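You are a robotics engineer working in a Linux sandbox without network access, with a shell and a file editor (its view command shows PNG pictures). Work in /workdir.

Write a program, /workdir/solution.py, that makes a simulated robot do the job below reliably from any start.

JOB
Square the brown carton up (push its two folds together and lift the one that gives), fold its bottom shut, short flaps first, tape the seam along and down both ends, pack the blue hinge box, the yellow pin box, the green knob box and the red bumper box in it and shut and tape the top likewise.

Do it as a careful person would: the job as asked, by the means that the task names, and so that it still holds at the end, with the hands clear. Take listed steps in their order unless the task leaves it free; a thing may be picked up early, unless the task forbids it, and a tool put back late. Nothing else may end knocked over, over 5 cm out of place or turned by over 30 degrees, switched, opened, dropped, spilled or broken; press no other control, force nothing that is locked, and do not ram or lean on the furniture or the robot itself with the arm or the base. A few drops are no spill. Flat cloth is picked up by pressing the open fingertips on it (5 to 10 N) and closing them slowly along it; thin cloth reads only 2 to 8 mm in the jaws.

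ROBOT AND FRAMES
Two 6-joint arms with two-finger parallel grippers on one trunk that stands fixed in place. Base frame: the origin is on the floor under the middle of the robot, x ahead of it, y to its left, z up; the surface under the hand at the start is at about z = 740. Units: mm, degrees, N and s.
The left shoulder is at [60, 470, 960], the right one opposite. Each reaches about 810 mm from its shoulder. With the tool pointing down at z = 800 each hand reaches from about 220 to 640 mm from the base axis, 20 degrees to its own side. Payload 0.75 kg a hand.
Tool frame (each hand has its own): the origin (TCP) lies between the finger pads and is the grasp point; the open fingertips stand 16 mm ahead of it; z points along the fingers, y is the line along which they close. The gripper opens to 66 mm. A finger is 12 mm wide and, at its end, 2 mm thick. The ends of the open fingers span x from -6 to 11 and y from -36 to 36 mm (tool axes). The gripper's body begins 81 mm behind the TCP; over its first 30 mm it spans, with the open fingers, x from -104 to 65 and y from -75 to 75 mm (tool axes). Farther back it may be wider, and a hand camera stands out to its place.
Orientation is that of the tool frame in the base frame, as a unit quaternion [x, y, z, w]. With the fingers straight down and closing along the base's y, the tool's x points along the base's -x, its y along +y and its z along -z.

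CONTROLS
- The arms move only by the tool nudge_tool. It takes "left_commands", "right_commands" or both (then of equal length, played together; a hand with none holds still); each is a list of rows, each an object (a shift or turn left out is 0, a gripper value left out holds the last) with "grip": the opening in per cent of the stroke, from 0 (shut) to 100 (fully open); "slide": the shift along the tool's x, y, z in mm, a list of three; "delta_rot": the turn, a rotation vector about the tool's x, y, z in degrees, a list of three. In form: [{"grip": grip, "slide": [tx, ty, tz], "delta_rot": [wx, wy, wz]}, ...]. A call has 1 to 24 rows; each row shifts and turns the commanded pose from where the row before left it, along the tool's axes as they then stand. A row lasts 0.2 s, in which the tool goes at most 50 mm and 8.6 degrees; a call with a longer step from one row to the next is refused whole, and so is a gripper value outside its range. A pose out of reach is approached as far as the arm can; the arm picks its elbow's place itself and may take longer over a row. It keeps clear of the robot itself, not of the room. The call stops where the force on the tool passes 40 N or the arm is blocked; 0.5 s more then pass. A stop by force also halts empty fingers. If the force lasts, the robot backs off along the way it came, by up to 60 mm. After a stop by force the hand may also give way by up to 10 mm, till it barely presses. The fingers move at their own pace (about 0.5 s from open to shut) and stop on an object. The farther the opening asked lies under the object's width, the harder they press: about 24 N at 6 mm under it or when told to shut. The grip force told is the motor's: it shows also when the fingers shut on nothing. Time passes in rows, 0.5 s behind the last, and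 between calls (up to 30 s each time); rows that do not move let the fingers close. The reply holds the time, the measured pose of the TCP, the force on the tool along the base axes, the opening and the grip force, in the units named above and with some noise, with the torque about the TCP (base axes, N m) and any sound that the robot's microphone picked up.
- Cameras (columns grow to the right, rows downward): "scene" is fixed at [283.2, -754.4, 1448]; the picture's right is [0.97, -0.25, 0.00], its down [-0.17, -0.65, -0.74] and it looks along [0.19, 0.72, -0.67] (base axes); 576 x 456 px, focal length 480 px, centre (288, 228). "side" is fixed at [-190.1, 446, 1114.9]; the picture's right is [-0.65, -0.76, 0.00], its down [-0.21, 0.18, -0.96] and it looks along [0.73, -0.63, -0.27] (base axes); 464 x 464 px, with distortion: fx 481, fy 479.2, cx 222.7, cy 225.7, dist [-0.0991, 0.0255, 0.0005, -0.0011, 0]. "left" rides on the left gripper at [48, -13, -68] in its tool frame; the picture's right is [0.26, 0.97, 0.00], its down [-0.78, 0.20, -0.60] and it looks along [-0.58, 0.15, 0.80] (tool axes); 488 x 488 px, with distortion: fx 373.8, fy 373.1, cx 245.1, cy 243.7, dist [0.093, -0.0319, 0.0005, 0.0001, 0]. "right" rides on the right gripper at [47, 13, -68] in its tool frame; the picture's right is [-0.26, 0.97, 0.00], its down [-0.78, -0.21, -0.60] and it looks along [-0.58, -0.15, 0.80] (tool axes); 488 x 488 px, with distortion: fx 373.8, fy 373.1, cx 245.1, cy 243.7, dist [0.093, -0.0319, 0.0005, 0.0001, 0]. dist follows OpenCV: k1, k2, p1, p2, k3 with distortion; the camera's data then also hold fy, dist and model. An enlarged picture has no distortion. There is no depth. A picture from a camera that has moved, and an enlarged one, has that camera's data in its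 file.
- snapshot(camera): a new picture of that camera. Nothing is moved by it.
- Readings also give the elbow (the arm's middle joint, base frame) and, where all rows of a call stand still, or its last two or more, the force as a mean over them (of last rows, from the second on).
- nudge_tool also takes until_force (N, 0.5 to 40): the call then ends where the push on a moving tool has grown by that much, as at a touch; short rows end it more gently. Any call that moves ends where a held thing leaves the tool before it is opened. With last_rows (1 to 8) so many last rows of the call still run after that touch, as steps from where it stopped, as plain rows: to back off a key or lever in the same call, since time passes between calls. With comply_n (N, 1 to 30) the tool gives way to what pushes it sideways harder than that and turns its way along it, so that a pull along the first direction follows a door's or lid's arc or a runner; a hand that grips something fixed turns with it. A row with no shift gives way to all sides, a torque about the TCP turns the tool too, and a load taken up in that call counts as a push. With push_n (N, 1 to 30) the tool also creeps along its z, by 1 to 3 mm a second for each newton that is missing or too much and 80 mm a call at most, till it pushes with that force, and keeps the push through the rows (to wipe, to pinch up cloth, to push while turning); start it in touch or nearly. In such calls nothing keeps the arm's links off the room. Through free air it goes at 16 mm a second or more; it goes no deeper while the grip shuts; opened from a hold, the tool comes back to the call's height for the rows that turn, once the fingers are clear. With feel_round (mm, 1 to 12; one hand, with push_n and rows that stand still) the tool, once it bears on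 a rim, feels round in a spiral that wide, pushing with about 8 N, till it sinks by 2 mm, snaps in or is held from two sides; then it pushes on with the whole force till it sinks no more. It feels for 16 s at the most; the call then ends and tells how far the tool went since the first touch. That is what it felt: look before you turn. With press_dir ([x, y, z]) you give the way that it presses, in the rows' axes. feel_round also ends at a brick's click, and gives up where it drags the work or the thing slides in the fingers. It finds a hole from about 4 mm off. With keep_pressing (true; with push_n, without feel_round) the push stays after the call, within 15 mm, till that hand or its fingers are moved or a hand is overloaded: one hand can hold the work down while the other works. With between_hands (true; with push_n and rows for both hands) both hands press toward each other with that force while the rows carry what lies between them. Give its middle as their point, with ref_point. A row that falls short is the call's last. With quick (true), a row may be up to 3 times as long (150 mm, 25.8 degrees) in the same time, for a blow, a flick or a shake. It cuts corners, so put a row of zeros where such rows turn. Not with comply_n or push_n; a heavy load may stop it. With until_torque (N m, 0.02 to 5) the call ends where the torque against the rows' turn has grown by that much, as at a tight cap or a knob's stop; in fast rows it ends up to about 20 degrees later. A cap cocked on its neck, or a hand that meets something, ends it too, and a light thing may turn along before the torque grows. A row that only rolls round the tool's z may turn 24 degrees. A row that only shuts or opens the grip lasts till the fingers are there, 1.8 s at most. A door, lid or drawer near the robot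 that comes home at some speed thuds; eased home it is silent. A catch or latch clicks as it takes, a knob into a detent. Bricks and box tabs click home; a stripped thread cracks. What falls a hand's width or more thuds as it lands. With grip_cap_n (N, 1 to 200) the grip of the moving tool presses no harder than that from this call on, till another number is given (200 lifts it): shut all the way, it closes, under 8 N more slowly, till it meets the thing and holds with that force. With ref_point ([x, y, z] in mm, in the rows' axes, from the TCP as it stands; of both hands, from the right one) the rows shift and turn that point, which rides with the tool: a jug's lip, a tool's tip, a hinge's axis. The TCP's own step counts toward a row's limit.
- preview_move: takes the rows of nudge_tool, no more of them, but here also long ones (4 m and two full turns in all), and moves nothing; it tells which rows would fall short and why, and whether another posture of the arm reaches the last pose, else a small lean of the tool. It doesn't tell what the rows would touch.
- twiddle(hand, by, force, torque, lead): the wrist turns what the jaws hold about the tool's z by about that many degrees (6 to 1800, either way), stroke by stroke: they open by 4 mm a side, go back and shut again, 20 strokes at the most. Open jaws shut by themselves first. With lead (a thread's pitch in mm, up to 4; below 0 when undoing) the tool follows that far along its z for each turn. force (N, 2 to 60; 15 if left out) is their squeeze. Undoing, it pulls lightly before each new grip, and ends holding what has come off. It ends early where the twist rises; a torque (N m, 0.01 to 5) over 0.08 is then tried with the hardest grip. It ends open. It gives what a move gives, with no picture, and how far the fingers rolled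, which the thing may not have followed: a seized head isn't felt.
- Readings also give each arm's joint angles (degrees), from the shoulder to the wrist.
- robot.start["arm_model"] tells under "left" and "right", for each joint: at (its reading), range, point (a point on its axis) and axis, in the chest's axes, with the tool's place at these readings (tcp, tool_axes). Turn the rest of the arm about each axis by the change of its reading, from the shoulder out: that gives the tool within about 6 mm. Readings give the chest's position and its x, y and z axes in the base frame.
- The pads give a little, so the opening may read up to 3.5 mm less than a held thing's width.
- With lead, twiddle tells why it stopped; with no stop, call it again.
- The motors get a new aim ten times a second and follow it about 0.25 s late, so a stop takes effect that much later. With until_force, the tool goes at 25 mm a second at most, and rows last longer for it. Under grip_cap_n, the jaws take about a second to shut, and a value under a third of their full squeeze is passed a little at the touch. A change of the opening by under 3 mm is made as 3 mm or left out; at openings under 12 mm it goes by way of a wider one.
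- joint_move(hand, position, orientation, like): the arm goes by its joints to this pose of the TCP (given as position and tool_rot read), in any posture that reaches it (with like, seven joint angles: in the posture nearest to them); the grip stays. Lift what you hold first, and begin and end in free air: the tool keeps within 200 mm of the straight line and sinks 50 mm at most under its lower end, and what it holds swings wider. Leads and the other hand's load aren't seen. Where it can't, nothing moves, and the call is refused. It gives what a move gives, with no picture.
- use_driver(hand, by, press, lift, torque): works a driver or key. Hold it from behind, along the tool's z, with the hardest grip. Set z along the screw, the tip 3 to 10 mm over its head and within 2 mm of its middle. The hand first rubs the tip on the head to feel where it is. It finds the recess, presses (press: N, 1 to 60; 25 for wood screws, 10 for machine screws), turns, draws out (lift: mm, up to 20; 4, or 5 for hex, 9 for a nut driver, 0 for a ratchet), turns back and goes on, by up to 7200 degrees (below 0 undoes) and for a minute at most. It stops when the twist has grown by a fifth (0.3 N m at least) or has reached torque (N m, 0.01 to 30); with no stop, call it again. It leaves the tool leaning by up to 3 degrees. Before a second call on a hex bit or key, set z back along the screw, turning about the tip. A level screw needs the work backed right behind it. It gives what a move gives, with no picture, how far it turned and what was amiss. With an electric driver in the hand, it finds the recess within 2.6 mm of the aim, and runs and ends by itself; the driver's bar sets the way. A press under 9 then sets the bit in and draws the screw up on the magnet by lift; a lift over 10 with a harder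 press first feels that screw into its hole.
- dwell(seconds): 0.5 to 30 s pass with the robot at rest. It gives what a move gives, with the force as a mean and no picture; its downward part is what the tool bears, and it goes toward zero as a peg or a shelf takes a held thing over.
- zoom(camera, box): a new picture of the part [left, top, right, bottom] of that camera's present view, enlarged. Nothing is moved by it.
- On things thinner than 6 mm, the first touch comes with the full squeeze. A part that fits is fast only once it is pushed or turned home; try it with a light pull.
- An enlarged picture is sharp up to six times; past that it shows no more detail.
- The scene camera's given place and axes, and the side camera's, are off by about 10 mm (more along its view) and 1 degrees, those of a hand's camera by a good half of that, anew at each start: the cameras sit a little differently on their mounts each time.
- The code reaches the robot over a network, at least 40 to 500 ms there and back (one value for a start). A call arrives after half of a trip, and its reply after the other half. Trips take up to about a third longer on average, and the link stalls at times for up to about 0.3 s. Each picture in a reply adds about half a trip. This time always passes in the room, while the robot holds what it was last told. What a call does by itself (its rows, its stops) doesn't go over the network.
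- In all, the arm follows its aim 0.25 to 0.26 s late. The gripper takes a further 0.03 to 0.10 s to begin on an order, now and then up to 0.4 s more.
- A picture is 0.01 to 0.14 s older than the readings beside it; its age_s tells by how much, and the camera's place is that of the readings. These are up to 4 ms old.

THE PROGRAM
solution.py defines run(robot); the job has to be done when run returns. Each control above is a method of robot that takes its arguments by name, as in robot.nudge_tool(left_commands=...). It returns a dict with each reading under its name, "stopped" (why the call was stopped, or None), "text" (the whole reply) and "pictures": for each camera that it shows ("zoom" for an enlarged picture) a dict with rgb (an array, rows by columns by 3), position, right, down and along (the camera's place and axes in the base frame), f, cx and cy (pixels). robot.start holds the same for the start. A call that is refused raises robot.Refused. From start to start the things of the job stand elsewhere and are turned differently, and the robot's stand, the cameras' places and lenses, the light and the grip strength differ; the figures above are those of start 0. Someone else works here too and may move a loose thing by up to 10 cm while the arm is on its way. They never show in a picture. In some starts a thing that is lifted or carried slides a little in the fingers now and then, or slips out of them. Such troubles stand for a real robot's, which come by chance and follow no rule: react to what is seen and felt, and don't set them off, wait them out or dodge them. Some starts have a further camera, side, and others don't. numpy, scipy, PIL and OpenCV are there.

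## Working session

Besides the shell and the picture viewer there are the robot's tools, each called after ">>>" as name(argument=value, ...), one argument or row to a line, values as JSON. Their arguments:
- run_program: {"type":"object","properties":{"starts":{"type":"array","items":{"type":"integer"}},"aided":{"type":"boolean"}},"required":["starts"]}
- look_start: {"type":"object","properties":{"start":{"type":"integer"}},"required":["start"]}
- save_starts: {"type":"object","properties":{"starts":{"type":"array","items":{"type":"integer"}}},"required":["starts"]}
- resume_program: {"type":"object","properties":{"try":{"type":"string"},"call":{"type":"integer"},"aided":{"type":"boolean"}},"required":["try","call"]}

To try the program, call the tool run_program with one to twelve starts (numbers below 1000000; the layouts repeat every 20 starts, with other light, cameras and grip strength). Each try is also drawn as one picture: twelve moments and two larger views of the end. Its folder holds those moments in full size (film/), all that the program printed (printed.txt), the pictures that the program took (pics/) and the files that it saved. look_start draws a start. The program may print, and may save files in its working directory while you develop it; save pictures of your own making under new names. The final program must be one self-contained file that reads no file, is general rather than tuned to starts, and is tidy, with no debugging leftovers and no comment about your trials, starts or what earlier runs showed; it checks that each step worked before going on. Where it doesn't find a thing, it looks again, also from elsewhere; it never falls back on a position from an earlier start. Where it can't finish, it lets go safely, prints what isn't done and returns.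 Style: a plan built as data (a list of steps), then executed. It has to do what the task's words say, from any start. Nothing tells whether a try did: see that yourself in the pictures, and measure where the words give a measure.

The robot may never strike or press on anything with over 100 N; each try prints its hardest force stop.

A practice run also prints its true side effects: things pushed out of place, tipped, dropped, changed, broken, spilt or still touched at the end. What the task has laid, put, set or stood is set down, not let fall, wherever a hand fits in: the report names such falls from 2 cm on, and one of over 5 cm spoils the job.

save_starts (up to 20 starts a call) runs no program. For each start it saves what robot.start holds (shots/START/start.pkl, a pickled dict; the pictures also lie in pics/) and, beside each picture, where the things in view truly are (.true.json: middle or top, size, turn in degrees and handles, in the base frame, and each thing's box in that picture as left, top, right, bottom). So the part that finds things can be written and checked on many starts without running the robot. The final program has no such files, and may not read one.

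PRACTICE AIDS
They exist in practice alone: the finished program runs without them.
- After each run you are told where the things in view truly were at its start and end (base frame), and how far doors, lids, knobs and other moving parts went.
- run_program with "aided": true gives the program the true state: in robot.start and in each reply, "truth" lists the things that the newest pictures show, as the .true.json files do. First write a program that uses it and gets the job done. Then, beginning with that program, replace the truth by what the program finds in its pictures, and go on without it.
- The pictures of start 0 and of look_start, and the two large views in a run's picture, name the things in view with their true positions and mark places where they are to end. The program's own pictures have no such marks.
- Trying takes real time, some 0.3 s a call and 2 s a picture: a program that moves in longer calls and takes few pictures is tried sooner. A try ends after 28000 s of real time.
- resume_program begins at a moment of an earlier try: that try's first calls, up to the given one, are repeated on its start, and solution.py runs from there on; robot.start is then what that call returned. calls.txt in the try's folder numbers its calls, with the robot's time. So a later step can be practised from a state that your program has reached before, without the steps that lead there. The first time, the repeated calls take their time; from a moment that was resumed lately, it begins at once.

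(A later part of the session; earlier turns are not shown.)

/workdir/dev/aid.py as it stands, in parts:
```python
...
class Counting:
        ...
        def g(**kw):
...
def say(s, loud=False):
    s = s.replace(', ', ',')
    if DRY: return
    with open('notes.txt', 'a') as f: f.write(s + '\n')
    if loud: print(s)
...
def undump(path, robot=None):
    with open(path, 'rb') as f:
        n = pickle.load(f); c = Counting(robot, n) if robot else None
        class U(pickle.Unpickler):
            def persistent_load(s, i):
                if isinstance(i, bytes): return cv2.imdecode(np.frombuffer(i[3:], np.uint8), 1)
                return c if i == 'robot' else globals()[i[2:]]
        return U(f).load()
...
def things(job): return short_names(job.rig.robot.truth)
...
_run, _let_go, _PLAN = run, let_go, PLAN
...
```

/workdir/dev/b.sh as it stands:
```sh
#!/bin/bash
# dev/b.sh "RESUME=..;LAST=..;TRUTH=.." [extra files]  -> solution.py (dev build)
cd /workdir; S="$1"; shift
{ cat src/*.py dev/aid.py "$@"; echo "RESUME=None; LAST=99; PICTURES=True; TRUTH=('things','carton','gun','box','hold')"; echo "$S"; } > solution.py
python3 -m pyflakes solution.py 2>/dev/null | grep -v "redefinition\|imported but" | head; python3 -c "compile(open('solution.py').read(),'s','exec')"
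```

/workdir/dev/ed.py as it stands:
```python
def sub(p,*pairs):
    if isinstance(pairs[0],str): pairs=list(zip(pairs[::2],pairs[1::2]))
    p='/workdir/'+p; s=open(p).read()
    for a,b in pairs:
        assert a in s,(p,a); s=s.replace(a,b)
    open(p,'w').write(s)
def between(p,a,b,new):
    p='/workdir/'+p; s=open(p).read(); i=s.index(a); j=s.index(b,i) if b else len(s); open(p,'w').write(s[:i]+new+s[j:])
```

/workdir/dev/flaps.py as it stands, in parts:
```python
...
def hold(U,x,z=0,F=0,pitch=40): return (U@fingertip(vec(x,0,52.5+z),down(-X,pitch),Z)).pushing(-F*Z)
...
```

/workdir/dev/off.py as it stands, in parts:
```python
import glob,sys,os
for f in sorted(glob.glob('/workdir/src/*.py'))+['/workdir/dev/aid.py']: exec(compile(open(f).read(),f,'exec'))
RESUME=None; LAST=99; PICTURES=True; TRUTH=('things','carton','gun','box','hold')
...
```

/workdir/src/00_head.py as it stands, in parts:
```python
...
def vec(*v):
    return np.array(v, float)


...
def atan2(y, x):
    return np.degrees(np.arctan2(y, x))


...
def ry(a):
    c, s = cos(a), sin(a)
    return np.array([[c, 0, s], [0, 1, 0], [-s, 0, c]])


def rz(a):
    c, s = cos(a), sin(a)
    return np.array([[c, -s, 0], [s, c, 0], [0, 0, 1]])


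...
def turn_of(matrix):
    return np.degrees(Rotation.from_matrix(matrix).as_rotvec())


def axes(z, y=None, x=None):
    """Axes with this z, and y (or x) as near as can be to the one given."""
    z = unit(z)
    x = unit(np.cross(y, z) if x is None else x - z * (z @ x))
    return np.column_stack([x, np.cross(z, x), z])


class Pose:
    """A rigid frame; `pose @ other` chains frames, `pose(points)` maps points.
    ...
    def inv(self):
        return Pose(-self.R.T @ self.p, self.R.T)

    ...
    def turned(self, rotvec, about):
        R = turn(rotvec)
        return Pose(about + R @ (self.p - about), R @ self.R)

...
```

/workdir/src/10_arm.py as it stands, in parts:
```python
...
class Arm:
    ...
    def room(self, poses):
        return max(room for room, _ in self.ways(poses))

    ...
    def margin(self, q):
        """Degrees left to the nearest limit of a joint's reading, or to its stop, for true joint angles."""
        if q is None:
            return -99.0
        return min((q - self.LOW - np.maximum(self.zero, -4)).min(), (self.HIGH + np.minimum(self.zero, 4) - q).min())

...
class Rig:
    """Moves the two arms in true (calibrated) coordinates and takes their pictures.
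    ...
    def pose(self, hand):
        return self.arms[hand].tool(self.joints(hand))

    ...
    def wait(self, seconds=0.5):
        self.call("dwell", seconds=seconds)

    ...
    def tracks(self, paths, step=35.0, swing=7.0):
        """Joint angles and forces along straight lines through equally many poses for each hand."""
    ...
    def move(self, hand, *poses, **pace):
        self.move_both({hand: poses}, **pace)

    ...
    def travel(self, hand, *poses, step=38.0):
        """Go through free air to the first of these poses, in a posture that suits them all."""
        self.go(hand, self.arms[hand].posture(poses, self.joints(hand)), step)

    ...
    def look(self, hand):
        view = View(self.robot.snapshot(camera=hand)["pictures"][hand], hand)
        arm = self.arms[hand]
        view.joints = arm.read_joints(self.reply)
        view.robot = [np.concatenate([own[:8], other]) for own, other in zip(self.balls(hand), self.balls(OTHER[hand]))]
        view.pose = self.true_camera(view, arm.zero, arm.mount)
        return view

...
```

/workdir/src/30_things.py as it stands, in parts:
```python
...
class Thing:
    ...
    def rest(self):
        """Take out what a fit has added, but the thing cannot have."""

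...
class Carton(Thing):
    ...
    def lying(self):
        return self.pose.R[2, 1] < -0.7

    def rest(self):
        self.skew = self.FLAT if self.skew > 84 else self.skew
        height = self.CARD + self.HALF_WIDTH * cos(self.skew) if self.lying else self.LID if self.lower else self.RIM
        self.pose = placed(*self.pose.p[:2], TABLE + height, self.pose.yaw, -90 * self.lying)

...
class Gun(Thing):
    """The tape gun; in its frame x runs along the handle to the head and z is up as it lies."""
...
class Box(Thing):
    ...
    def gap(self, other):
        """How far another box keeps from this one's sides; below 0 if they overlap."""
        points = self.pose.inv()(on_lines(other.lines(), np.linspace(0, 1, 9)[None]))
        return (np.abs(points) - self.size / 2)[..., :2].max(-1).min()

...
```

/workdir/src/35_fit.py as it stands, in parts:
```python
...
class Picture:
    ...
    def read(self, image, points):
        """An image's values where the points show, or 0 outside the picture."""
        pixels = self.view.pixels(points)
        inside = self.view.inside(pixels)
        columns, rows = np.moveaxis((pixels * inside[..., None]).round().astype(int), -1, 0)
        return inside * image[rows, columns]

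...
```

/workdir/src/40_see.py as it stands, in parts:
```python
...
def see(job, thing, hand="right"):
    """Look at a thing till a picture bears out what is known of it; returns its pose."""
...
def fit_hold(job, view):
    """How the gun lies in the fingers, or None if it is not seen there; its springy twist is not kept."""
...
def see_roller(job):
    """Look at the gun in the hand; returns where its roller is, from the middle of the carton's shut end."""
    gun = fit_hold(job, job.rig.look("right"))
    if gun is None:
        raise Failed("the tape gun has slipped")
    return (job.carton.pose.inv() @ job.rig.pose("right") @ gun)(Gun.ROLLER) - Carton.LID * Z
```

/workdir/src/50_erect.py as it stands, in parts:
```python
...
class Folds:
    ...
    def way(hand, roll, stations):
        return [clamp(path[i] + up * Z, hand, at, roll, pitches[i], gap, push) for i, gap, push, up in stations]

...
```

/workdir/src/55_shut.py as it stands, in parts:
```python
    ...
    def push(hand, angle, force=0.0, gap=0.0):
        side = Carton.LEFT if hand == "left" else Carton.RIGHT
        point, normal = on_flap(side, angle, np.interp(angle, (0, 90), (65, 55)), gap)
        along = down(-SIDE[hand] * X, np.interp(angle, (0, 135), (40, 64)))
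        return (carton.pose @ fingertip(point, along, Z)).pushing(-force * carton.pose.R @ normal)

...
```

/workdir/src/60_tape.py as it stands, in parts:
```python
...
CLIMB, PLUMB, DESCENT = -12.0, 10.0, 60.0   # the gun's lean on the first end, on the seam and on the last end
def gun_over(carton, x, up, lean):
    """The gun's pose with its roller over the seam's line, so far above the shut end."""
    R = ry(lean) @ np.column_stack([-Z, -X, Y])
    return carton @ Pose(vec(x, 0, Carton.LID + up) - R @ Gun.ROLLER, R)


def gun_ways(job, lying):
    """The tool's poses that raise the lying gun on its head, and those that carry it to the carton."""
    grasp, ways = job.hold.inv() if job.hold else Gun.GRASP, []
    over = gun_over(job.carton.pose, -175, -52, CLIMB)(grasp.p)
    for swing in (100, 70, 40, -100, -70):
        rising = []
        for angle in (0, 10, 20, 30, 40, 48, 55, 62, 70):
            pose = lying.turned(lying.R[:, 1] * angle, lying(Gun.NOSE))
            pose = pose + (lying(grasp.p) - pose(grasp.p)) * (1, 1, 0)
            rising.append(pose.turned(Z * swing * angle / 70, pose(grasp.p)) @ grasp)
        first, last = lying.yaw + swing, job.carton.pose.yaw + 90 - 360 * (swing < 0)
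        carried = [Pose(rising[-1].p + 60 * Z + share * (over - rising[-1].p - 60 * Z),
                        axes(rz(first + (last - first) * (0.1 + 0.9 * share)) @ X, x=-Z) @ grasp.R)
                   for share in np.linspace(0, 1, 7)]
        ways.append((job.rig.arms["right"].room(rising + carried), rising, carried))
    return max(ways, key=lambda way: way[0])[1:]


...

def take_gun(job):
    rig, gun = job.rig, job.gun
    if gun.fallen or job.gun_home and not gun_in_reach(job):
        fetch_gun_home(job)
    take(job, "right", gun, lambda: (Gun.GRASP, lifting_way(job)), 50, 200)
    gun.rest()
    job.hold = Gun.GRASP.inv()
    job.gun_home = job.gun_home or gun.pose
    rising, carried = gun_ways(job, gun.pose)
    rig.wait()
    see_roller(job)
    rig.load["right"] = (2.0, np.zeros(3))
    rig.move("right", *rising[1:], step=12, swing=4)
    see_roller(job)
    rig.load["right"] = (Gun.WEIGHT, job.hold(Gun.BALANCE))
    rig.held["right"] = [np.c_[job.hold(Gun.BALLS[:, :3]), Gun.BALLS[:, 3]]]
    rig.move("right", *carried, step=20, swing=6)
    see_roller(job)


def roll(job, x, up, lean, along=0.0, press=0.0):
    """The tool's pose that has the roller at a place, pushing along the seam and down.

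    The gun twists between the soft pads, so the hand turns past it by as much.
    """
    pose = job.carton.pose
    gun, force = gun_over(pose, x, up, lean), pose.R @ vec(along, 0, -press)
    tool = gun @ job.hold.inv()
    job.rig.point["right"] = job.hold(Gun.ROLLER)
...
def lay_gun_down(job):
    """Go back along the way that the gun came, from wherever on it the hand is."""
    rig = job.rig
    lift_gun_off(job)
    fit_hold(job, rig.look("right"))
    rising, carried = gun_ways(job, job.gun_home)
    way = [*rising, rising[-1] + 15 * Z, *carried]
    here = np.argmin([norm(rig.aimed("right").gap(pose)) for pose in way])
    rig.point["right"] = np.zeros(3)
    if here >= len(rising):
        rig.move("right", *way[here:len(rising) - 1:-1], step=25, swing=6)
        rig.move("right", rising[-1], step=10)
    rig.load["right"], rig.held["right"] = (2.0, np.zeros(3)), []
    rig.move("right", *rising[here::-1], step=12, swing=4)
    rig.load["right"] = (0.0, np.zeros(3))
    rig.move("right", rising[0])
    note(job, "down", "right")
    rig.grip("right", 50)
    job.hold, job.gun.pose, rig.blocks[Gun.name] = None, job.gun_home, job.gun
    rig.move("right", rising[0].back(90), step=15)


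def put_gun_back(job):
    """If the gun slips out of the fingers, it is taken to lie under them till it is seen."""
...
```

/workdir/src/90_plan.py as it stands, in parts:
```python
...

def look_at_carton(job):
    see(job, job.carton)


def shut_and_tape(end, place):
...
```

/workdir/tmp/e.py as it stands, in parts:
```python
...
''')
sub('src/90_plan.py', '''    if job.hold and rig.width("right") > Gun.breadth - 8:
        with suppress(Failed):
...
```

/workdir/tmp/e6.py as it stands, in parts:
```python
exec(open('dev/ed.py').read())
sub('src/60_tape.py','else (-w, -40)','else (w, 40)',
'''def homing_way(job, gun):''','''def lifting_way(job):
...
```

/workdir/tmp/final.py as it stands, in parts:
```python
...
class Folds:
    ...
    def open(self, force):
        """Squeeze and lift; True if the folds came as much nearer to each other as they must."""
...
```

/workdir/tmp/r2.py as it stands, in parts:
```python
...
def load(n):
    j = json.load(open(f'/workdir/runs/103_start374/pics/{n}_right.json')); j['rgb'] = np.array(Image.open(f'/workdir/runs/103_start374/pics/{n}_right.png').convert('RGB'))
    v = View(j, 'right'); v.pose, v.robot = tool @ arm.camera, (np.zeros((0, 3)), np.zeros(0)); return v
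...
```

```bash
cd /workdir && rm -rf old/src18 && cp -r src old/src18 && cat > tmp/e7.py <<'E'
import sys; sys.path.insert(0,'/workdir/dev')
from ed import *
sub('src/60_tape.py','''def take_gun(job):
    rig, gun = job.rig, job.gun
    if gun.fallen''','''def pivot_of(hold):
    """By how many degrees the gun has turned between the pads."""
    return turn_of((Gun.GRASP @ hold).R.T)[1]


def lift_gun(job):
    """Bring the gun to the carton; True if it has stayed well between the fingers."""
    rig, gun = job.rig, job.gun
    if gun.fallen''','''    see_roller(job)
    rig.load["right"] = (2.0, np.zeros(3))
''','''    see_roller(job)
    gripped, rig.load["right"] = job.hold.inv(), (2.0, np.zeros(3))
''','''    rig.move("right", *carried, step=20, swing=6)
    see_roller(job)
''','''    rig.move("right", *carried, step=20, swing=6)
    see_roller(job)
    return job.hold.inv().p[2] - gripped.p[2] < 9 and abs(pivot_of(job.hold)) < 13


def take_gun(job):
    """If the gun slides toward the fingertips, it is laid down and gripped anew."""
    for _ in range(3):
        put_gun_back(job)
        if lift_gun(job):
            return
''','''    fit_hold(job, rig.look("right"))
    rising, carried = gun_ways(job, job.gun_home)
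''','''    fit_hold(job, rig.look("right"))
    pivot = np.clip(pivot_of(job.hold), -8, 8)   # the wrist cannot make up for more; the table does the rest
    job.hold = Pose(job.hold.inv().p, ry(pivot) @ Gun.GRASP.R).inv()
    rising, carried = gun_ways(job, job.gun_home)
''')
sub('src/90_plan.py','''def look_at_carton(job):
    see(job, job.carton)
''','''def look_at_carton(job):
    put_gun_back(job)   # the hand opens for a look
    see(job, job.carton)
''')
E
python3 tmp/e7.py && diff -r old/src18 src; cat > tmp/q9.py <<'E'
exec(open('/workdir/dev/off.py').read())
for p in (-20,0,30):
    h=Pose(Gun.GRASP.p+vec(6,0,14),ry(p)@Gun.GRASP.R).inv(); g=h.inv(); print(p,pivot_of(h),atan2(-g.R[2,2],g.R[0,2]))
E
python3 tmp/q9.py
```

```text
diff -r old/src18/60_tape.py src/60_tape.py
91c91,97
< def take_gun(job):
---
> def pivot_of(hold):
>     """By how many degrees the gun has turned between the pads."""
>     return turn_of((Gun.GRASP @ hold).R.T)[1]
> 
> 
> def lift_gun(job):
>     """Bring the gun to the carton; True if it has stayed well between the fingers."""
102c108
<     rig.load["right"] = (2.0, np.zeros(3))
---
>     gripped, rig.load["right"] = job.hold.inv(), (2.0, np.zeros(3))
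108a115,123
>     return job.hold.inv().p[2] - gripped.p[2] < 9 and abs(pivot_of(job.hold)) < 13
> 
> 
> def take_gun(job):
>     """If the gun slides toward the fingertips, it is laid down and gripped anew."""
>     for _ in range(3):
>         put_gun_back(job)
>         if lift_gun(job):
>             return
249a265,266
>     pivot = np.clip(pivot_of(job.hold), -8, 8)   # the wrist cannot make up for more; the table does the rest
>     job.hold = Pose(job.hold.inv().p, ry(pivot) @ Gun.GRASP.R).inv()
diff -r old/src18/90_plan.py src/90_plan.py
37a38
>     put_gun_back(job)   # the hand opens for a look
-20 -20.0 25.000000000000004
0 0.0 45.0
30 29.999999999999996 75.0
```

```bash
cd /workdir && cat > tmp/p19.py <<'E'
# drill: lay down a gun that has slid and pivoted in the fingers
def gun_truth(job):
    t = things(job).get('red tape gun'); return f"true {t['centre']} yaw{t['yaw']} tilt{t['tilt']}" if t else 'true ?'
def odd_lift(job, pivot, dz):
    rig, gun = job.rig, job.gun
    odd = Pose(Gun.GRASP.p + vec(6, 0, dz), ry(pivot) @ Gun.GRASP.R)
    take(job, 'right', gun, lambda: (odd, []), 50, 200); gun.rest()
    job.gun_home = job.gun_home or gun.pose
    job.hold = odd.inv(); rig.wait(); fit_hold(job, rig.look('right')); say(gun_truth(job), True)
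    real = job.hold; true_rising, _ = gun_ways(job, gun.pose)
    job.hold = Pose(real.inv().p, ry(np.clip(pivot, -8, 8)) @ Gun.GRASP.R).inv()
    rising, carried = gun_ways(job, gun.pose); job.hold = real
    rig.load['right'] = (2.0, np.zeros(3))
    rig.move('right', *(true_rising[1:5] if pivot > 0 else true_rising[1:]), step=12, swing=4)
    rig.load['right'] = (Gun.WEIGHT, job.hold(Gun.BALANCE))
    rig.move('right', *carried, step=20, swing=6)
    fit_hold(job, rig.look('right')); say(f'carried: pivot {pivot_of(job.hold):.0f} z {job.hold.inv().p[2]:.0f}', True)
    rig.robot.peak = 0
    put_gun_back(job); say(f'laid #{rig.robot.n} peak {rig.robot.peak:.0f}', True)
    see(job, gun); say(f'gap {np.round(gun.pose.gap(job.gun_home))} {gun_truth(job)}', True)
def drill(job):
    for pivot, dz in ((30, 10), (24, 2), (-16, 8)):
        try: odd_lift(job, pivot, dz)
        except Failed as why: say(f'DRILL FAILED {why}', True); _let_go(job)
    global take
    real_take, real_see, n = take, see_roller, [0]
    def shallow(job, hand, thing, choose, *a):
        n[0] += 1
        if n[0] > 1: return real_take(job, hand, thing, choose, *a)
        r = real_take(job, hand, thing, lambda: (Gun.GRASP + 12 * Z, choose()[1]), *a)
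        def once(job): globals()['see_roller'] = real_see
        globals()['see_roller'] = once
        return r
    take = shallow
E
dev/b.sh "RESUME='104_start605/09';LAST=16;MAXFAIL=2;PICTURES=False;PATCH='drill(job)'" tmp/p19.py
```

```text
(no output)
```

>>> resume_program(
  try="104_start605",
  call=221,
  aided=true,
)

```text
start 605: the program ran to its end; ended at 789 s after 206 calls; force stops 0; side effects: none; picture: runs/119_start605/film.png
truly, at the start (base frame, mm): brown carton middle [431.0, -179.0, 742.0], turned -107.0 degrees; blue hinge box middle [412.0, 192.0, 769.0], turned -97.0 degrees; brown carton inside top [388.0, -166.0, 828.0], turned -107.0 degrees; yellow pin box middle [397.0, 78.0, 764.0], turned -97.0 degrees; green knob box middle [502.0, 181.0, 769.0], turned -97.0 degrees; red bumper box middle [487.0, 66.0, 761.0], turned -97.0 degrees; brown carton left bottom flap middle [356.0, -119.0, 749.0], turned to 0.0 degrees (shut 90.0, open 0.0); brown carton front bottom flap middle [341.0, -151.0, 742.0], turned to 0.0 degrees (shut 90.0, open 0.0); brown carton left wall middle [441.0, -146.0, 749.0], turned to 2.0 degrees (shut 90.0, open 0.0); spares board middle [450.0, 132.0, 744.0], turned -97.0 degrees; brown carton back bottom flap middle [291.0, -314.0, 752.0], turned to 0.0 degrees (shut 90.0, open 0.0); brown carton back wall middle [381.0, -342.0, 752.0], turned to 178.0 degrees (shut 90.0, open 0.0); brown carton right bottom flap middle [284.0, -348.0, 745.0], turned to -0.0 degrees (shut 90.0, open 0.0); brown carton left top flap middle [527.0, -173.0, 749.0], turned to 0.0 degrees (shut 90.0, open 0.0); brown carton front top flap middle [521.0, -207.0, 742.0], turned to 0.0 degrees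 (shut 90.0, open 0.0); brown carton right wall middle [370.0, -375.0, 745.0], turned to 2.0 degrees (shut 90.0, open 0.0)
truly, at the end (base frame, mm): brown carton middle [312.0, -242.0, 876.0], turned -52.0 degrees; blue hinge box middle [412.0, 192.0, 769.0], turned -97.0 degrees; brown carton inside top [380.0, -189.0, 921.0], turned -52.0 degrees; yellow pin box middle [291.0, 85.0, 755.0], turned -82.0 degrees; green knob box middle [502.0, 180.0, 769.0], turned -97.0 degrees; red bumper box middle [487.0, 66.0, 761.0], turned -97.0 degrees; red tape gun middle [476.0, -561.0, 769.0], turned 1.0 degrees; brown carton right wall middle [458.0, -286.0, 876.0], turned to 88.0 degrees (shut 90.0, open 0.0); brown carton right top flap middle [458.0, -286.0, 787.0], turned to -0.0 degrees (shut 90.0, open 0.0); brown carton front bottom flap middle [346.0, -216.0, 927.0], turned to 90.2 degrees (shut 90.0, open 0.0); brown carton back bottom flap middle [418.0, -166.0, 927.0], turned to 90.3 degrees (shut 90.0, open 0.0); carton leaflet middle [728.0, -196.0, 873.0], turned -86.0 degrees; brown carton back wall middle [452.0, -139.0, 876.0], turned to 92.0 degrees (shut 90.0, open 0.0); spares board middle [450.0, 132.0, 744.0], turned -97.0 degrees
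truly, parts that move: brown carton left bottom flap turns from 90 (shut) to 0 (open) degrees: 0 at the start, 0 to 130.2 on the way, 90 at the end; brown carton front bottom flap turns from 90 (shut) to 0 (open) degrees: 0 at the start, -0.8 to 90.3 on the way, 90.2 at the end; brown carton left wall turns from 90 (shut) to 0 (open) degrees: 2 at the start, 2 to 135 on the way, 88 at the end; brown carton back bottom flap turns from 90 (shut) to 0 (open) degrees: 0 at the start, -1.2 to 90.4 on the way, 90.3 at the end; brown carton back wall turns from 90 (shut) to 0 (open) degrees: 178 at the start, 45 to 178 on the way, 92 at the end; brown carton right bottom flap turns from 90 (shut) to 0 (open) degrees: -0 at the start, -0 to 132.5 on the way, 90 at the end; brown carton left top flap turns from 90 (shut) to 0 (open) degrees: 0 at the start, 0 to 0 on the way, 0 at the end; brown carton front top flap turns from 90 (shut) to 0 (open) degrees: 0 at the start, -1.4 to 12.3 on the way, 2.3 at the end
true [475.0,-561.0,769.0] yaw0.0 tilt0
DRILL FAILED the right hand cannot reach [ 431. -583.  807.]
true [476.0,-559.0,769.0] yaw0.0 tilt0
DRILL FAILED the right hand cannot reach [ 433. -581.  801.]
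true [472.0,-562.0,769.0] yaw2.0 tilt0
carried: pivot -10 z 14
laid #302 peak 22
gap [1. 1.] true ?
end 427 [382, -191, 876] yaw129 k2 u[90, 90, 90, 90]
```

```bash
cd /workdir; cut -c1-170 runs/119_start605/notes.txt | grep -v "^   #" | head -70
```

```text
#224 saw tape q0.31 at[469,-568,769] 0 moved[0,1] -0
#233 glance tape True q0.25 moved[0,0,0] 0 err[-6,-6,0] 0.2
#234 at the thing Le[-4,-3,5] f[0,1,-21] w66 Re[-1,2,-1] f[0,-2,-6] w50 | d[1,-6,0] r[0,0,0] k2 u[90,90,90,90]
#235 gripped 21.7 Le[-4,-3,5] f[0,1,-21] w66 Re[-1,1,-1] f[-2,0,2] w22 | d[1,-6,0] r[0,0,0] k2 u[90,90,90,90]
#237 hold[-38,-15,6] phi74 tw0 roller[-474,73,-160] Le[-4,-3,5] f[0,1,-21] w66 Re[-1,1,-1] f[-2,0,2] w22 | d[1,-6,0] r[0,0,0] k2 u[90,90,90,90] | roller[-474,75,-159] lea
true [475.0,-561.0,769.0] yaw0.0 tilt0
DRILL FAILED the right hand cannot reach [ 431. -583.  807.]
#238 hold[-39,-15,7] phi78 tw1 roller[-474,72,-152] Le[-4,-3,5] f[0,1,-21] w66 Re[-1,1,-1] f[-2,0,2] w22 | d[1,-6,0] r[0,0,0] k2 u[90,90,90,90] | roller[-474,75,-159] lea
#240 down Le[-3,-3,5] f[0,2,-20] w66 Re[0,2,-1] f[-10,4,7] w22 | d[1,-6,0] r[0,0,0] k2 u[90,90,90,90] | roller[-473,72,-159] lean90
#251 saw tape q0.30 at[469,-566,769] 0 moved[1,2] -0
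#260 glance tape True q0.24 moved[0,0,0] 1 err[-6,-6,0] -0.3
#261 at the thing Le[-3,-2,5] f[0,0,-21] w66 Re[0,1,4] f[3,0,0] w50 | d[1,-6,0] r[0,0,0] k2 u[90,90,90,90]
#262 gripped 21.7 Le[-3,-2,5] f[0,0,-21] w66 Re[1,0,3] f[-3,1,1] w22 | d[1,-6,0] r[0,0,0] k2 u[90,90,90,90]
#264 hold[-37,-15,3] phi67 tw1 roller[-473,70,-161] Le[-3,-2,5] f[0,0,-21] w66 Re[1,0,3] f[-3,1,1] w22 | d[1,-6,0] r[0,0,0] k2 u[90,90,90,90] | roller[-472,72,-159] lean9
true [476.0,-559.0,769.0] yaw0.0 tilt0
DRILL FAILED the right hand cannot reach [ 433. -581.  801.]
#265 hold[-37,-15,3] phi67 tw1 roller[-473,70,-160] Le[-3,-2,5] f[0,0,-21] w66 Re[1,0,3] f[-3,1,1] w22 | d[1,-6,0] r[0,0,0] k2 u[90,90,90,90] | roller[-472,72,-159] lean9
#267 down Le[-3,-2,5] f[0,0,-21] w66 Re[0,2,1] f[-2,1,3] w22 | d[1,-6,0] r[0,0,0] k2 u[90,90,90,90] | roller[-471,72,-139] lean100
#278 saw tape q0.30 at[466,-567,769] 1 moved[-3,1] 1
#286 glance tape True q0.31 moved[0,-1,3] 0 err[-6,-8,3] -0.6
#287 at the thing Le[-3,-2,5] f[0,1,-20] w66 Re[0,0,6] f[4,-1,5] w50 | d[1,-6,0] r[0,0,0] k2 u[90,90,90,90]
#288 gripped 21.7 Le[-2,-2,4] f[0,2,-20] w66 Re[0,0,5] f[3,-1,7] w22 | d[1,-6,0] r[0,0,0] k2 u[90,90,90,90]
#290 hold[-38,-15,13] phi29 tw-0 roller[-472,72,-155] Le[-2,-2,4] f[0,2,-20] w66 Re[0,0,5] f[3,-1,7] w22 | d[1,-6,0] r[0,0,0] k2 u[90,90,90,90] | roller[-470,74,-159] lea
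true [472.0,-562.0,769.0] yaw2.0 tilt0
#294 hold[-38,-15,14] phi35 tw1 roller[-204,-3,-69] Le[-2,-2,5] f[0,1,-20] w66 Re[-1,1,-8] f[-1,0,6] w22 | d[1,-6,0] r[0,0,0] k2 u[90,90,90,90] | roller[-206,-11,-69] lea
carried: pivot -10 z 14
#295 hold[-38,-15,14] phi35 tw1 roller[-204,-3,-69] Le[-2,-2,5] f[0,1,-20] w66 Re[-1,1,-8] f[-1,0,6] w22 | d[1,-6,0] r[0,0,0] k2 u[90,90,90,90] | roller[-207,-11,-70] lea
#300 down Le[-2,-2,5] f[0,1,-20] w66 Re[2,1,4] f[5,-2,-6] w22 | d[1,-6,0] r[0,0,0] k2 u[90,90,90,90] | roller[-470,69,-158] lean90
laid #302 peak 22
#306 saw tape q0.35 at[469,-567,769] 1 moved[0,1] 1
gap [1. 1.] true ?
== 9 take the tape gun
#309 saw tape q0.34 at[469,-567,769] 1 moved[0,0] -0
#318 glance tape True q0.28 moved[1,0,2] 0 err[-6,-8,2] -0.7
#319 at the thing Le[-2,-2,5] f[0,1,-20] w66 Re[0,-1,2] f[6,-1,-1] w50 | d[1,-6,0] r[0,0,0] k2 u[90,90,90,90]
#320 gripped 21.8 Le[-2,-2,5] f[0,1,-20] w66 Re[1,-1,1] f[4,-1,-2] w22 | d[1,-6,0] r[0,0,0] k2 u[90,90,90,90]
#324 hold[-42,-15,11] phi50 tw1 roller[-280,133,-166] Le[-2,-2,5] f[0,1,-20] w66 Re[-1,5,-3] f[3,-1,2] w22 | d[1,-6,0] r[0,0,0] k2 u[90,90,90,90] | roller[-286,141,-171] 
#327 hold[-42,-15,11] phi50 tw1 roller[-201,5,-65] Le[-2,-2,5] f[0,1,-20] w66 Re[-3,5,-3] f[2,0,2] w22 | d[1,-6,0] r[0,0,0] k2 u[90,90,90,90] | roller[-203,-1,-66] lean-1
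#328 hold[-42,-15,11] phi50 tw1 roller[-201,5,-64] Le[-2,-2,5] f[0,1,-20] w66 Re[-3,5,-3] f[2,0,2] w22 | d[1,-6,0] r[0,0,0] k2 u[90,90,90,90] | roller[-203,-1,-66] lean-1
#334 down Le[-2,-2,5] f[0,1,-20] w66 Re[3,-1,6] f[9,-2,-16] w22 | d[1,-6,0] r[0,0,0] k2 u[90,90,90,90] | roller[-474,71,-158] lean90
#340 saw tape q0.30 at[471,-569,769] 1 moved[2,-1] 0
#348 glance tape True q0.26 moved[1,0,2] 0 err[-5,-7,2] -0.0
#349 at the thing Le[-2,-2,5] f[0,1,-20] w66 Re[3,-3,4] f[6,-1,3] w50 | d[1,-6,0] r[0,0,0] k2 u[90,90,90,90]
#350 gripped 21.8 Le[-2,-2,5] f[0,1,-20] w66 Re[4,-4,4] f[2,0,1] w22 | d[1,-6,0] r[0,0,0] k2 u[90,90,90,90]
#352 hold[-39,-15,0] phi44 tw-1 roller[-478,70,-155] Le[-2,-2,5] f[0,1,-20] w66 Re[4,-3,4] f[5,-1,-2] w22 | d[1,-6,0] r[0,0,0] k2 u[90,90,90,90] | roller[-477,72,-158] le
#355 hold[-39,-15,0] phi46 tw-0 roller[-289,139,-166] Le[-2,-2,5] f[0,1,-20] w66 Re[-1,4,-2] f[2,0,2] w22 | d[1,-6,0] r[0,0,0] k2 u[90,90,90,90] | roller[-293,147,-170] l
#358 hold[-39,-15,0] phi45 tw-0 roller[-206,-2,-58] Le[-2,-2,5] f[0,1,-20] w66 Re[-2,5,2] f[2,0,3] w22 | d[1,-6,0] r[0,0,0] k2 u[90,90,90,90] | roller[-207,-5,-59] lean0
-- 10.ck call 359 179s peak23 [381,-192,876] yaw128 k2 u[90,90,90,90]
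== 10 tape the bottom's first end
#367 hold[-39,-15,0] phi45 tw-7 roller[-135,0,-35] Le[-1,-2,5] f[1,0,-28] w66 Re[2,-5,-1] f[-5,8,7] w23 | d[1,-6,0] r[0,0,0] k2 u[90,90,90,90] | roller[-138,-5,-37] lean-
#368 wall top Le[0,-2,5] f[0,1,-28] w66 Re[2,-5,0] f[-5,8,5] w23 | d[1,-6,0] r[0,0,0] k2 u[90,90,90,90] | roller[-138,-2,-4] lean-12
-- 11.ck call 370 30s peak29 [381,-191,876] yaw128 k2 u[90,90,90,90]
== 11 tape the bottom's seam
#372 hold[-41,-15,0] phi45 tw-1 roller[-113,0,28] Le[-1,-2,5] f[-1,3,-27] w66 Re[-2,3,0] f[7,3,3] w22 | d[1,-6,0] r[0,0,0] k2 u[90,90,90,90] | roller[-115,-2,26] lean12
#378 hold[-41,-15,0] phi45 tw-1 roller[-117,-1,14] Le[-1,-1,4] f[-1,3,-27] w66 Re[2,-3,2] f[3,3,-7] w22 | d[1,-6,0] r[0,0,0] k2 u[90,90,90,90] | roller[-118,-2,12] lean11
#380 hold[-41,-15,1] phi46 tw-1 roller[-54,1,14] Le[-1,-1,4] f[-1,3,-27] w66 Re[2,-5,2] f[6,6,-6] w22 | d[1,-6,0] r[0,0,0] k2 u[90,90,90,90] | roller[-56,-1,12] lean12
#381 left off Le[-1,1,-3] f[1,-3,-3] w66 Re[1,-4,2] f[7,6,-5] w22 | d[1,-6,0] r[0,0,0] k2 u[90,90,90,90] | roller[-56,-1,12] lean12
#387 hold[-41,-15,0] phi46 tw-0 roller[23,-3,15] Le[0,-2,6] f[-1,1,-17] w0 Re[3,-1,3] f[3,5,-6] w22 | d[1,-6,0] r[0,0,0] k2 u[90,90,90,90] | roller[21,-3,12] lean12
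#389 hold[-41,-15,0] phi46 tw-0 roller[104,-5,16] Le[0,-2,6] f[-1,1,-16] w0 Re[4,-2,4] f[-2,1,-6] w22 | d[1,-6,0] r[0,0,0] k2 u[90,90,90,90] | roller[102,-7,12] lean12
#389 rolled Le[0,-2,6] f[-1,1,-16] w0 Re[4,-2,4] f[-2,1,-6] w22 | d[1,-6,0] r[0,0,0] k2 u[90,90,90,90] | roller[102,-7,12] lean12
-- 12.ck call 390 60s peak29 [381,-191,876] yaw128 k2 u[90,90,90,90]
== 12 tape the bottom's last end
#393 hold[-41,-15,0] phi46 tw-0 roller[151,-1,-6] Le[0,-2,6] f[-2,3,-15] w0 Re[1,-2,4] f[0,1,4] w22 | d[1,-7,0] r[0,0,0] k2 u[90,90,90,90] | roller[148,-5,-7] lean63
#395 hold[-41,-15,0] phi46 tw8 roller[136,-3,-13] Le[-1,-1,6] f[-1,0,-24] w0 Re[-5,3,4] f[4,-8,8] w24 | d[1,-7,0] r[0,0,0] k2 u[90,90,90,90] | roller[135,1,-15] lean59
#397 hold[-41,-15,0] phi46 tw9 roller[137,-1,-43] Le[-1,-1,6] f[-1,1,-24] w0 Re[-6,3,5] f[5,-7,5] w24 | d[1,-7,0] r[0,0,0] k2 u[90,90,90,90] | roller[134,2,-45] lean60
#398 cut Le[-1,-1,6] f[-1,1,-24] w0 Re[-3,3,-1] f[4,-2,4] w24 | d[-1,-7,0] r[0,0,0] k2 u[90,90,90,90] | roller[140,5,-48] lean32
-- 13.ck call 402 49s peak28 [382,-191,876] yaw128 k2 u[90,90,90,90]
== 13 put the tape gun back
#404 hold[-43,-15,-1] phi45 tw2 roller[-175,2,50] Re[1,-6,0] f[11,4,-1] w22 | d[0,-8,0] r[0,0,0] k2 u[90,90,90,90] | roller[-175,-1,47] lean-13
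#410 down Re[1,0,5] f[11,-3,-21] w22 | d[0,-8,0] r[0,0,0] k2 u[90,90,90,90] | roller[-473,74,-159] lean90
```

```bash
cd /workdir && cat > tmp/q10.py <<'E'
exec(open('/workdir/dev/off.py').read())
def ways2(job, lying):
    grasp, ways = job.hold.inv() if job.hold else Gun.GRASP, []
    over = gun_over(job.carton.pose, -175, -52, CLIMB)(grasp.p)
    less = max(0, pivot_of(grasp.inv()) - LIM)
    for swing in (100, 70, 40, -100, -70):
        rising = []
        for angle in (0, 10, 20, 30, 40, 48, 55, 62, 70):
            pose = lying.turned(lying.R[:, 1] * angle * (1 - less / 70), lying(Gun.NOSE))
            pose = pose + (lying(grasp.p) - pose(grasp.p)) * (1, 1, 0)
            rising.append(pose.turned(Z * swing * angle / 70, pose(grasp.p)) @ grasp)
        first, last = lying.yaw + swing, job.carton.pose.yaw + 90 - 360 * (swing < 0)
        carried = [Pose(rising[-1].p + 60 * Z + share * (over - rising[-1].p - 60 * Z),
                        axes(rz(first + (last - first) * (0.1 + 0.9 * share)) @ X, x=-Z) @ ry(-less) @ grasp.R)
                   for share in np.linspace(0, 1, 7)]
        ways.append((job.rig.arms["right"].room(rising + carried), swing, rising, carried))
    return ways
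for f in sorted(glob.glob('/workdir/runs/10[0-4]_start*/10.ck'))[:9]:
    job,_=undump(f); rig=job.rig; arm=rig.arms['right']; out=[]
    for LIM in (0,8):
      for pivot in (0,12,20,30,40):
        job.hold=Pose(Gun.GRASP.p+vec(6,0,14),ry(pivot)@Gun.GRASP.R).inv()
        W=ways2(job,job.gun_home); room,swing,rising,carried=max(W,key=lambda w:w[0])
        try:
            t=rig.tracks({'right':[*carried[::-1],*rising[::-1]]},12,4)['right']; Q=np.array([q for q,_ in t]); ok=f'ok{min(arm.margin(q) for q in Q):.0f}/{np.abs(Q[:,4]).min():.0f}'
        except Failed as w: ok='NO'
        out.append(f'{pivot}:{room:.0f}@{swing}{ok}')
    print(f[-18:-6],*out)
print(np.round(Q[::4]))
print(arm.LOW,arm.HIGH)
E
python3 tmp/q10.py
```

```text
s/101_start0 0:27@40ok40/27 12:25@40ok41/24 20:26@40ok42/23 30:25@40ok44/25 40:24@40ok34/24 0:27@40ok40/27 12:14@40ok37/14 20:14@40ok38/14 30:13@40ok39/13 40:12@40ok34/12
104_start374 0:26@70ok42/26 12:21@100ok46/20 20:23@70ok49/18 30:25@40ok37/25 40:24@40ok27/24 0:26@70ok42/26 12:15@40ok31/14 20:14@40ok32/14 30:14@40ok33/13 40:13@40ok27/12
104_start416 0:25@70ok41/25 12:20@100ok46/19 20:22@70ok49/17 30:24@40ok39/24 40:23@40ok31/23 0:25@70ok41/25 12:14@40ok31/14 20:14@40ok32/13 30:13@40ok34/13 40:12@40ok31/12
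104_start521 0:22@100ok37/22 12:14@100ok45/13 20:19@70ok42/12 30:24@70ok24/24 40:13@100ok13/21 0:22@100ok37/22 12:14@40ok22/12 20:15@40ok23/12 30:14@40ok22/14 40:13@40ok13/13
104_start542 0:24@100ok38/24 12:16@100ok45/15 20:20@70ok45/13 30:25@40ok26/23 40:16@100ok16/20 0:24@100ok38/24 12:15@40ok24/14 20:14@40ok25/13 30:14@40ok25/13 40:13@40ok16/13
104_start563 0:26@70ok44/26 12:20@100ok47/18 20:24@70ok48/18 30:25@40ok32/25 40:21@70ok21/23 0:26@70ok44/26 12:15@40ok28/15 20:15@40ok29/14 30:14@40ok30/14 40:13@40ok21/13
104_start584 0:21@100ok23/20 12:12@100ok42/11 20:16@70ok40/9 30:21@100ok21/21 40:12@100ok12/21 0:21@100ok23/20 12:11@100ok42/11 20:14@40ok20/9 30:14@40ok20/14 40:12@70ok12/12
104_start605 0:23@100ok29/22 12:14@100ok44/13 20:17@70ok44/11 30:25@40ok26/22 40:15@100ok15/20 0:23@100ok29/22 12:13@70ok44/13 20:14@40ok25/11 30:13@40ok24/13 40:12@40ok15/12
104_start626 0:23@100ok30/23 12:14@100ok41/14 20:18@70ok44/11 30:26@40ok26/22 40:15@100ok15/21 0:23@100ok30/23 12:14@100ok41/14 20:15@40ok25/11 30:14@40ok24/14 40:14@40ok15/13
[[ -2.  -1. 106.  46.  43. -66.]
 [ -2.  -6. 116.  50.  30. -64.]
 [  2.  -9. 121.  31.  18. -37.]
 [  5. -10. 123.   4.  14.  -5.]
 [  8. -10. 125. -29.  15.  34.]
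 [ 11. -10. 125. -53.  22.  64.]
 [ 16.  -7. 124. -64.  36.  86.]
 [ 18.  -3. 122. -64.  49.  98.]
 [ 19.   2. 117. -61.  61. 107.]
 [ 18.   8. 112. -57.  72. 114.]
 [ 16.  13. 106. -53.  81. 120.]
 [ 12.  18. 100. -48.  89. 125.]
 [  8.  23.  94. -43.  96. 131.]
 [  3.  25.  92. -33.  94. 137.]
 [ -1.  26.  93. -23.  86. 141.]
 [ -5.  25.  96. -16.  79. 145.]
 [ -8.  24. 100. -10.  70. 149.]
 [-12.  22. 108.  -3.  54. 155.]
 [-14.  22. 118.   3.  35. 159.]]
[-175. -104.    2. -175. -105. -175.] [175.  70. 178. 175. 126. 175.]
```

```bash
cd /workdir && cat > tmp/e8.py <<'E'
import sys; sys.path.insert(0,'/workdir/dev')
from ed import *
sub('src/60_tape.py','''def pivot_of(hold):
    """By how many degrees the gun has turned between the pads."""
    return turn_of((Gun.GRASP @ hold).R.T)[1]


''','','''    pivot = np.clip(pivot_of(job.hold), -8, 8)   # the wrist cannot make up for more; the table does the rest
    job.hold = Pose(job.hold.inv().p, ry(pivot) @ Gun.GRASP.R).inv()
''','','''def gun_ways(job, lying):''','''def pivot_of(grasp):
    """By how many degrees the gun has turned between the pads, head up."""
    return turn_of(grasp.R @ Gun.GRASP.R.T)[1]


def gun_ways(job, lying):''','''    over = gun_over(job.carton.pose, -175, -52, CLIMB)(grasp.p)
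''','''    over = gun_over(job.carton.pose, -175, -52, CLIMB)(grasp.p)
    short = max(0, pivot_of(grasp) - 5)   # the wrist cannot make up for that, so the gun is tilted less
''','''lying.turned(lying.R[:, 1] * angle, lying(Gun.NOSE))''','''lying.turned(lying.R[:, 1] * angle * (1 - short / 70), lying(Gun.NOSE))''',
'''@ X, x=-Z) @ grasp.R)''','''@ X, x=-Z) @ ry(-short) @ grasp.R)''',
'''    return job.hold.inv().p[2] - gripped.p[2] < 9 and abs(pivot_of(job.hold)) < 13''','''    grasp = job.hold.inv()
    return grasp.p[2] - gripped.p[2] < 9 and abs(pivot_of(grasp)) < 13''')
E
python3 tmp/e8.py; cat > tmp/q11.py <<'E'
exec(open('/workdir/dev/off.py').read())
def play(self,tracks):
    for h,t in tracks.items():
        self.aim[h]=t[-1][0]-self.arms[h].zero; self.push[h]=np.zeros(3); LOG.extend(q for q,_ in t)
Rig.play=play; Rig.look=lambda s,h:None; Rig.grip=lambda s,*a,**k:22
fit_hold=lambda job,v:None; note=lambda *a:None
for f in sorted(glob.glob('/workdir/runs/10[0-4]_start*/10.ck'))[:9]+sorted(glob.glob('/workdir/runs/104_start*/32.ck'))[:5]:
    out=[]
    for pivot in (-25,15,22,30,40):
      s=''
      for places in ([(-175,-45,CLIMB)],[(-112,30,PLUMB),(-45,12,PLUMB)],[(-112,30,PLUMB),(112,12,PLUMB)],[(-112,30,PLUMB),(112,12,PLUMB),(150,24,35),(132,-45,60),(180,40,10)]):
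        job,_=undump(f); rig=job.rig; LOG=[]
        job.hold=Pose(Gun.GRASP.p+vec(6,0,14),ry(pivot)@Gun.GRASP.R).inv()
        done=True
        for p in places:
            try: rig.move('right',roll(job,*p),step=8)
            except Failed: done=False; break
        try: lay_gun_down(job); s+='.' if done else ','
        except Failed as w: s+='X' if done else 'x'
      out.append(f'{pivot}:{s}')
    print(f[-18:],*out)
E
python3 tmp/q11.py
```

```text
s/101_start0/10.ck -25:.... 15:.... 22:.... 30:.... 40:..,,
104_start374/10.ck -25:.... 15:.... 22:.... 30:.X.. 40:.,,,
104_start416/10.ck -25:.... 15:.... 22:.... 30:..,, 40:..,,
104_start521/10.ck -25:.... 15:.... 22:.... 30:.... 40:..,,
104_start542/10.ck -25:.... 15:.... 22:.... 30:.X.. 40:.,,,
104_start563/10.ck -25:.... 15:.... 22:.... 30:.... 40:..,,
104_start584/10.ck -25:.... 15:.... 22:.... 30:.X.. 40:.,,,
104_start605/10.ck -25:.... 15:.... 22:.... 30:.XXX 40:.,,,
104_start626/10.ck -25:.... 15:.... 22:.... 30:.X.. 40:.,,,
104_start374/32.ck -25:.... 15:.... 22:..,, 30:..,, 40:.,,,
104_start416/32.ck -25:.... 15:.... 22:..,, 30:.,,, 40:.,,,
104_start521/32.ck -25:.... 15:.... 22:..,, 30:..,, 40:.,,,
104_start542/32.ck -25:.... 15:.... 22:..,, 30:..,, 40:..,,
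104_start563/32.ck -25:.... 15:.... 22:..,, 30:..,, 40:..,,
```

```bash
cd /workdir && cat > tmp/e9.py <<'E'
import sys; sys.path.insert(0,'/workdir/dev')
from ed import *
sub('src/60_tape.py','''    rig.point["right"] = np.zeros(3)
    if here >= len(rising):
''','''    rig.point["right"] = np.zeros(3)
    try:
        rig.tracks({"right": way[here::-1]}, step=12, swing=4)
    except Failed:   # the wrist has to change its posture first
        here = len(rising) + 3
        rig.travel("right", *way[here::-1], step=15)
    if here >= len(rising):
''')
E
python3 tmp/e9.py; sed -i 's/^Rig.play=play;/Rig.joints=lambda s,h:s.aim[h]+s.arms[h].zero; Rig.play=play;/' tmp/q11.py; sed -i 's/try: lay_gun_down(job); s+=.*/try:\n            n=len(LOG); hold=job.hold; lay_gun_down(job); arm=rig.arms["right"]; dip=max(np.degrees(np.arccos(-(arm.tool(q)@hold).R[2,0])) for q in LOG[n:] if arm.tool(q).p[2]>1010); s+=f"{dip:.0f}"+("." if done else ",")/' tmp/q11.py; sed -i 's/for pivot in (-25,15,22,30,40)/for pivot in (-25,22,27,30,33,40)/' tmp/q11.py; python3 tmp/q11.py
```

```text
s/101_start0/10.ck -25:12.12.12.12. 22:17.17.17.17. 27:22.22.22.22. 30:25.25.25.25. 33:28.28.28,28, 40:35.35.35,35,
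104_start374/10.ck -25:12.12.12.12. 22:17.17.17.17. 27:22.22.22.22. 30:25.X25.25. 33:28.28,28,28, 40:35.35,35,35,
104_start416/10.ck -25:12.12.12.12. 22:17.17.17.17. 27:22.22.22.22. 30:25.25.25,25, 33:28.28.28,28, 40:35.35.35,35,
104_start521/10.ck -25:12.12.12.12. 22:17.17.17.17. 27:22.22.22.22. 30:25.25.25.25. 33:28.28.28,28, 40:35.35.35,35,
104_start542/10.ck -25:12.12.12.12. 22:17.17.17.17. 27:22.22.22.22. 30:25.X25.25. 33:28.28.28,28, 40:35.35,35,35,
104_start563/10.ck -25:12.12.12.12. 22:17.17.17.17. 27:22.22.22.22. 30:25.25.25.25. 33:28.28.28,28, 40:35.35.35,35,
104_start584/10.ck -25:12.12.12.12. 22:17.17.17.17. 27:22.22.22.22. 30:25.X25.25. 33:28.28.28,28, 40:35.35,35,35,
104_start605/10.ck -25:12.12.12.12. 22:17.17.17.17. 27:22.22.22.22. 30:25.XXX 33:28.28.28,28, 40:35.35,35,35,
104_start626/10.ck -25:12.12.12.12. 22:17.17.17.17. 27:22.22.22.22. 30:25.X25.25. 33:28.28.28,28, 40:35.35,35,35,Traceback (most recent call last):
  File "/workdir/tmp/q11.py", line 19, in <module>
    n=len(LOG); hold=job.hold; lay_gun_down(job); arm=rig.arms["right"]; dip=max(np.degrees(np.arccos(-(arm.tool(q)@hold).R[2,0])) for q in LOG[n:] if arm.tool(q).p[2]>1010); s+=f"{dip:.0f}"+("." if done else ",")
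                                                                             ~~~^^^^^^^^^^^^^^^^^^^^^^^^^^^^^^^^^^^^^^^^^^^^^^^^^^^^^^^^^^^^^^^^^^^^^^^^^^^^^^^^^^^^^^^^^^^^^
ValueError: max() iterable argument is empty
```

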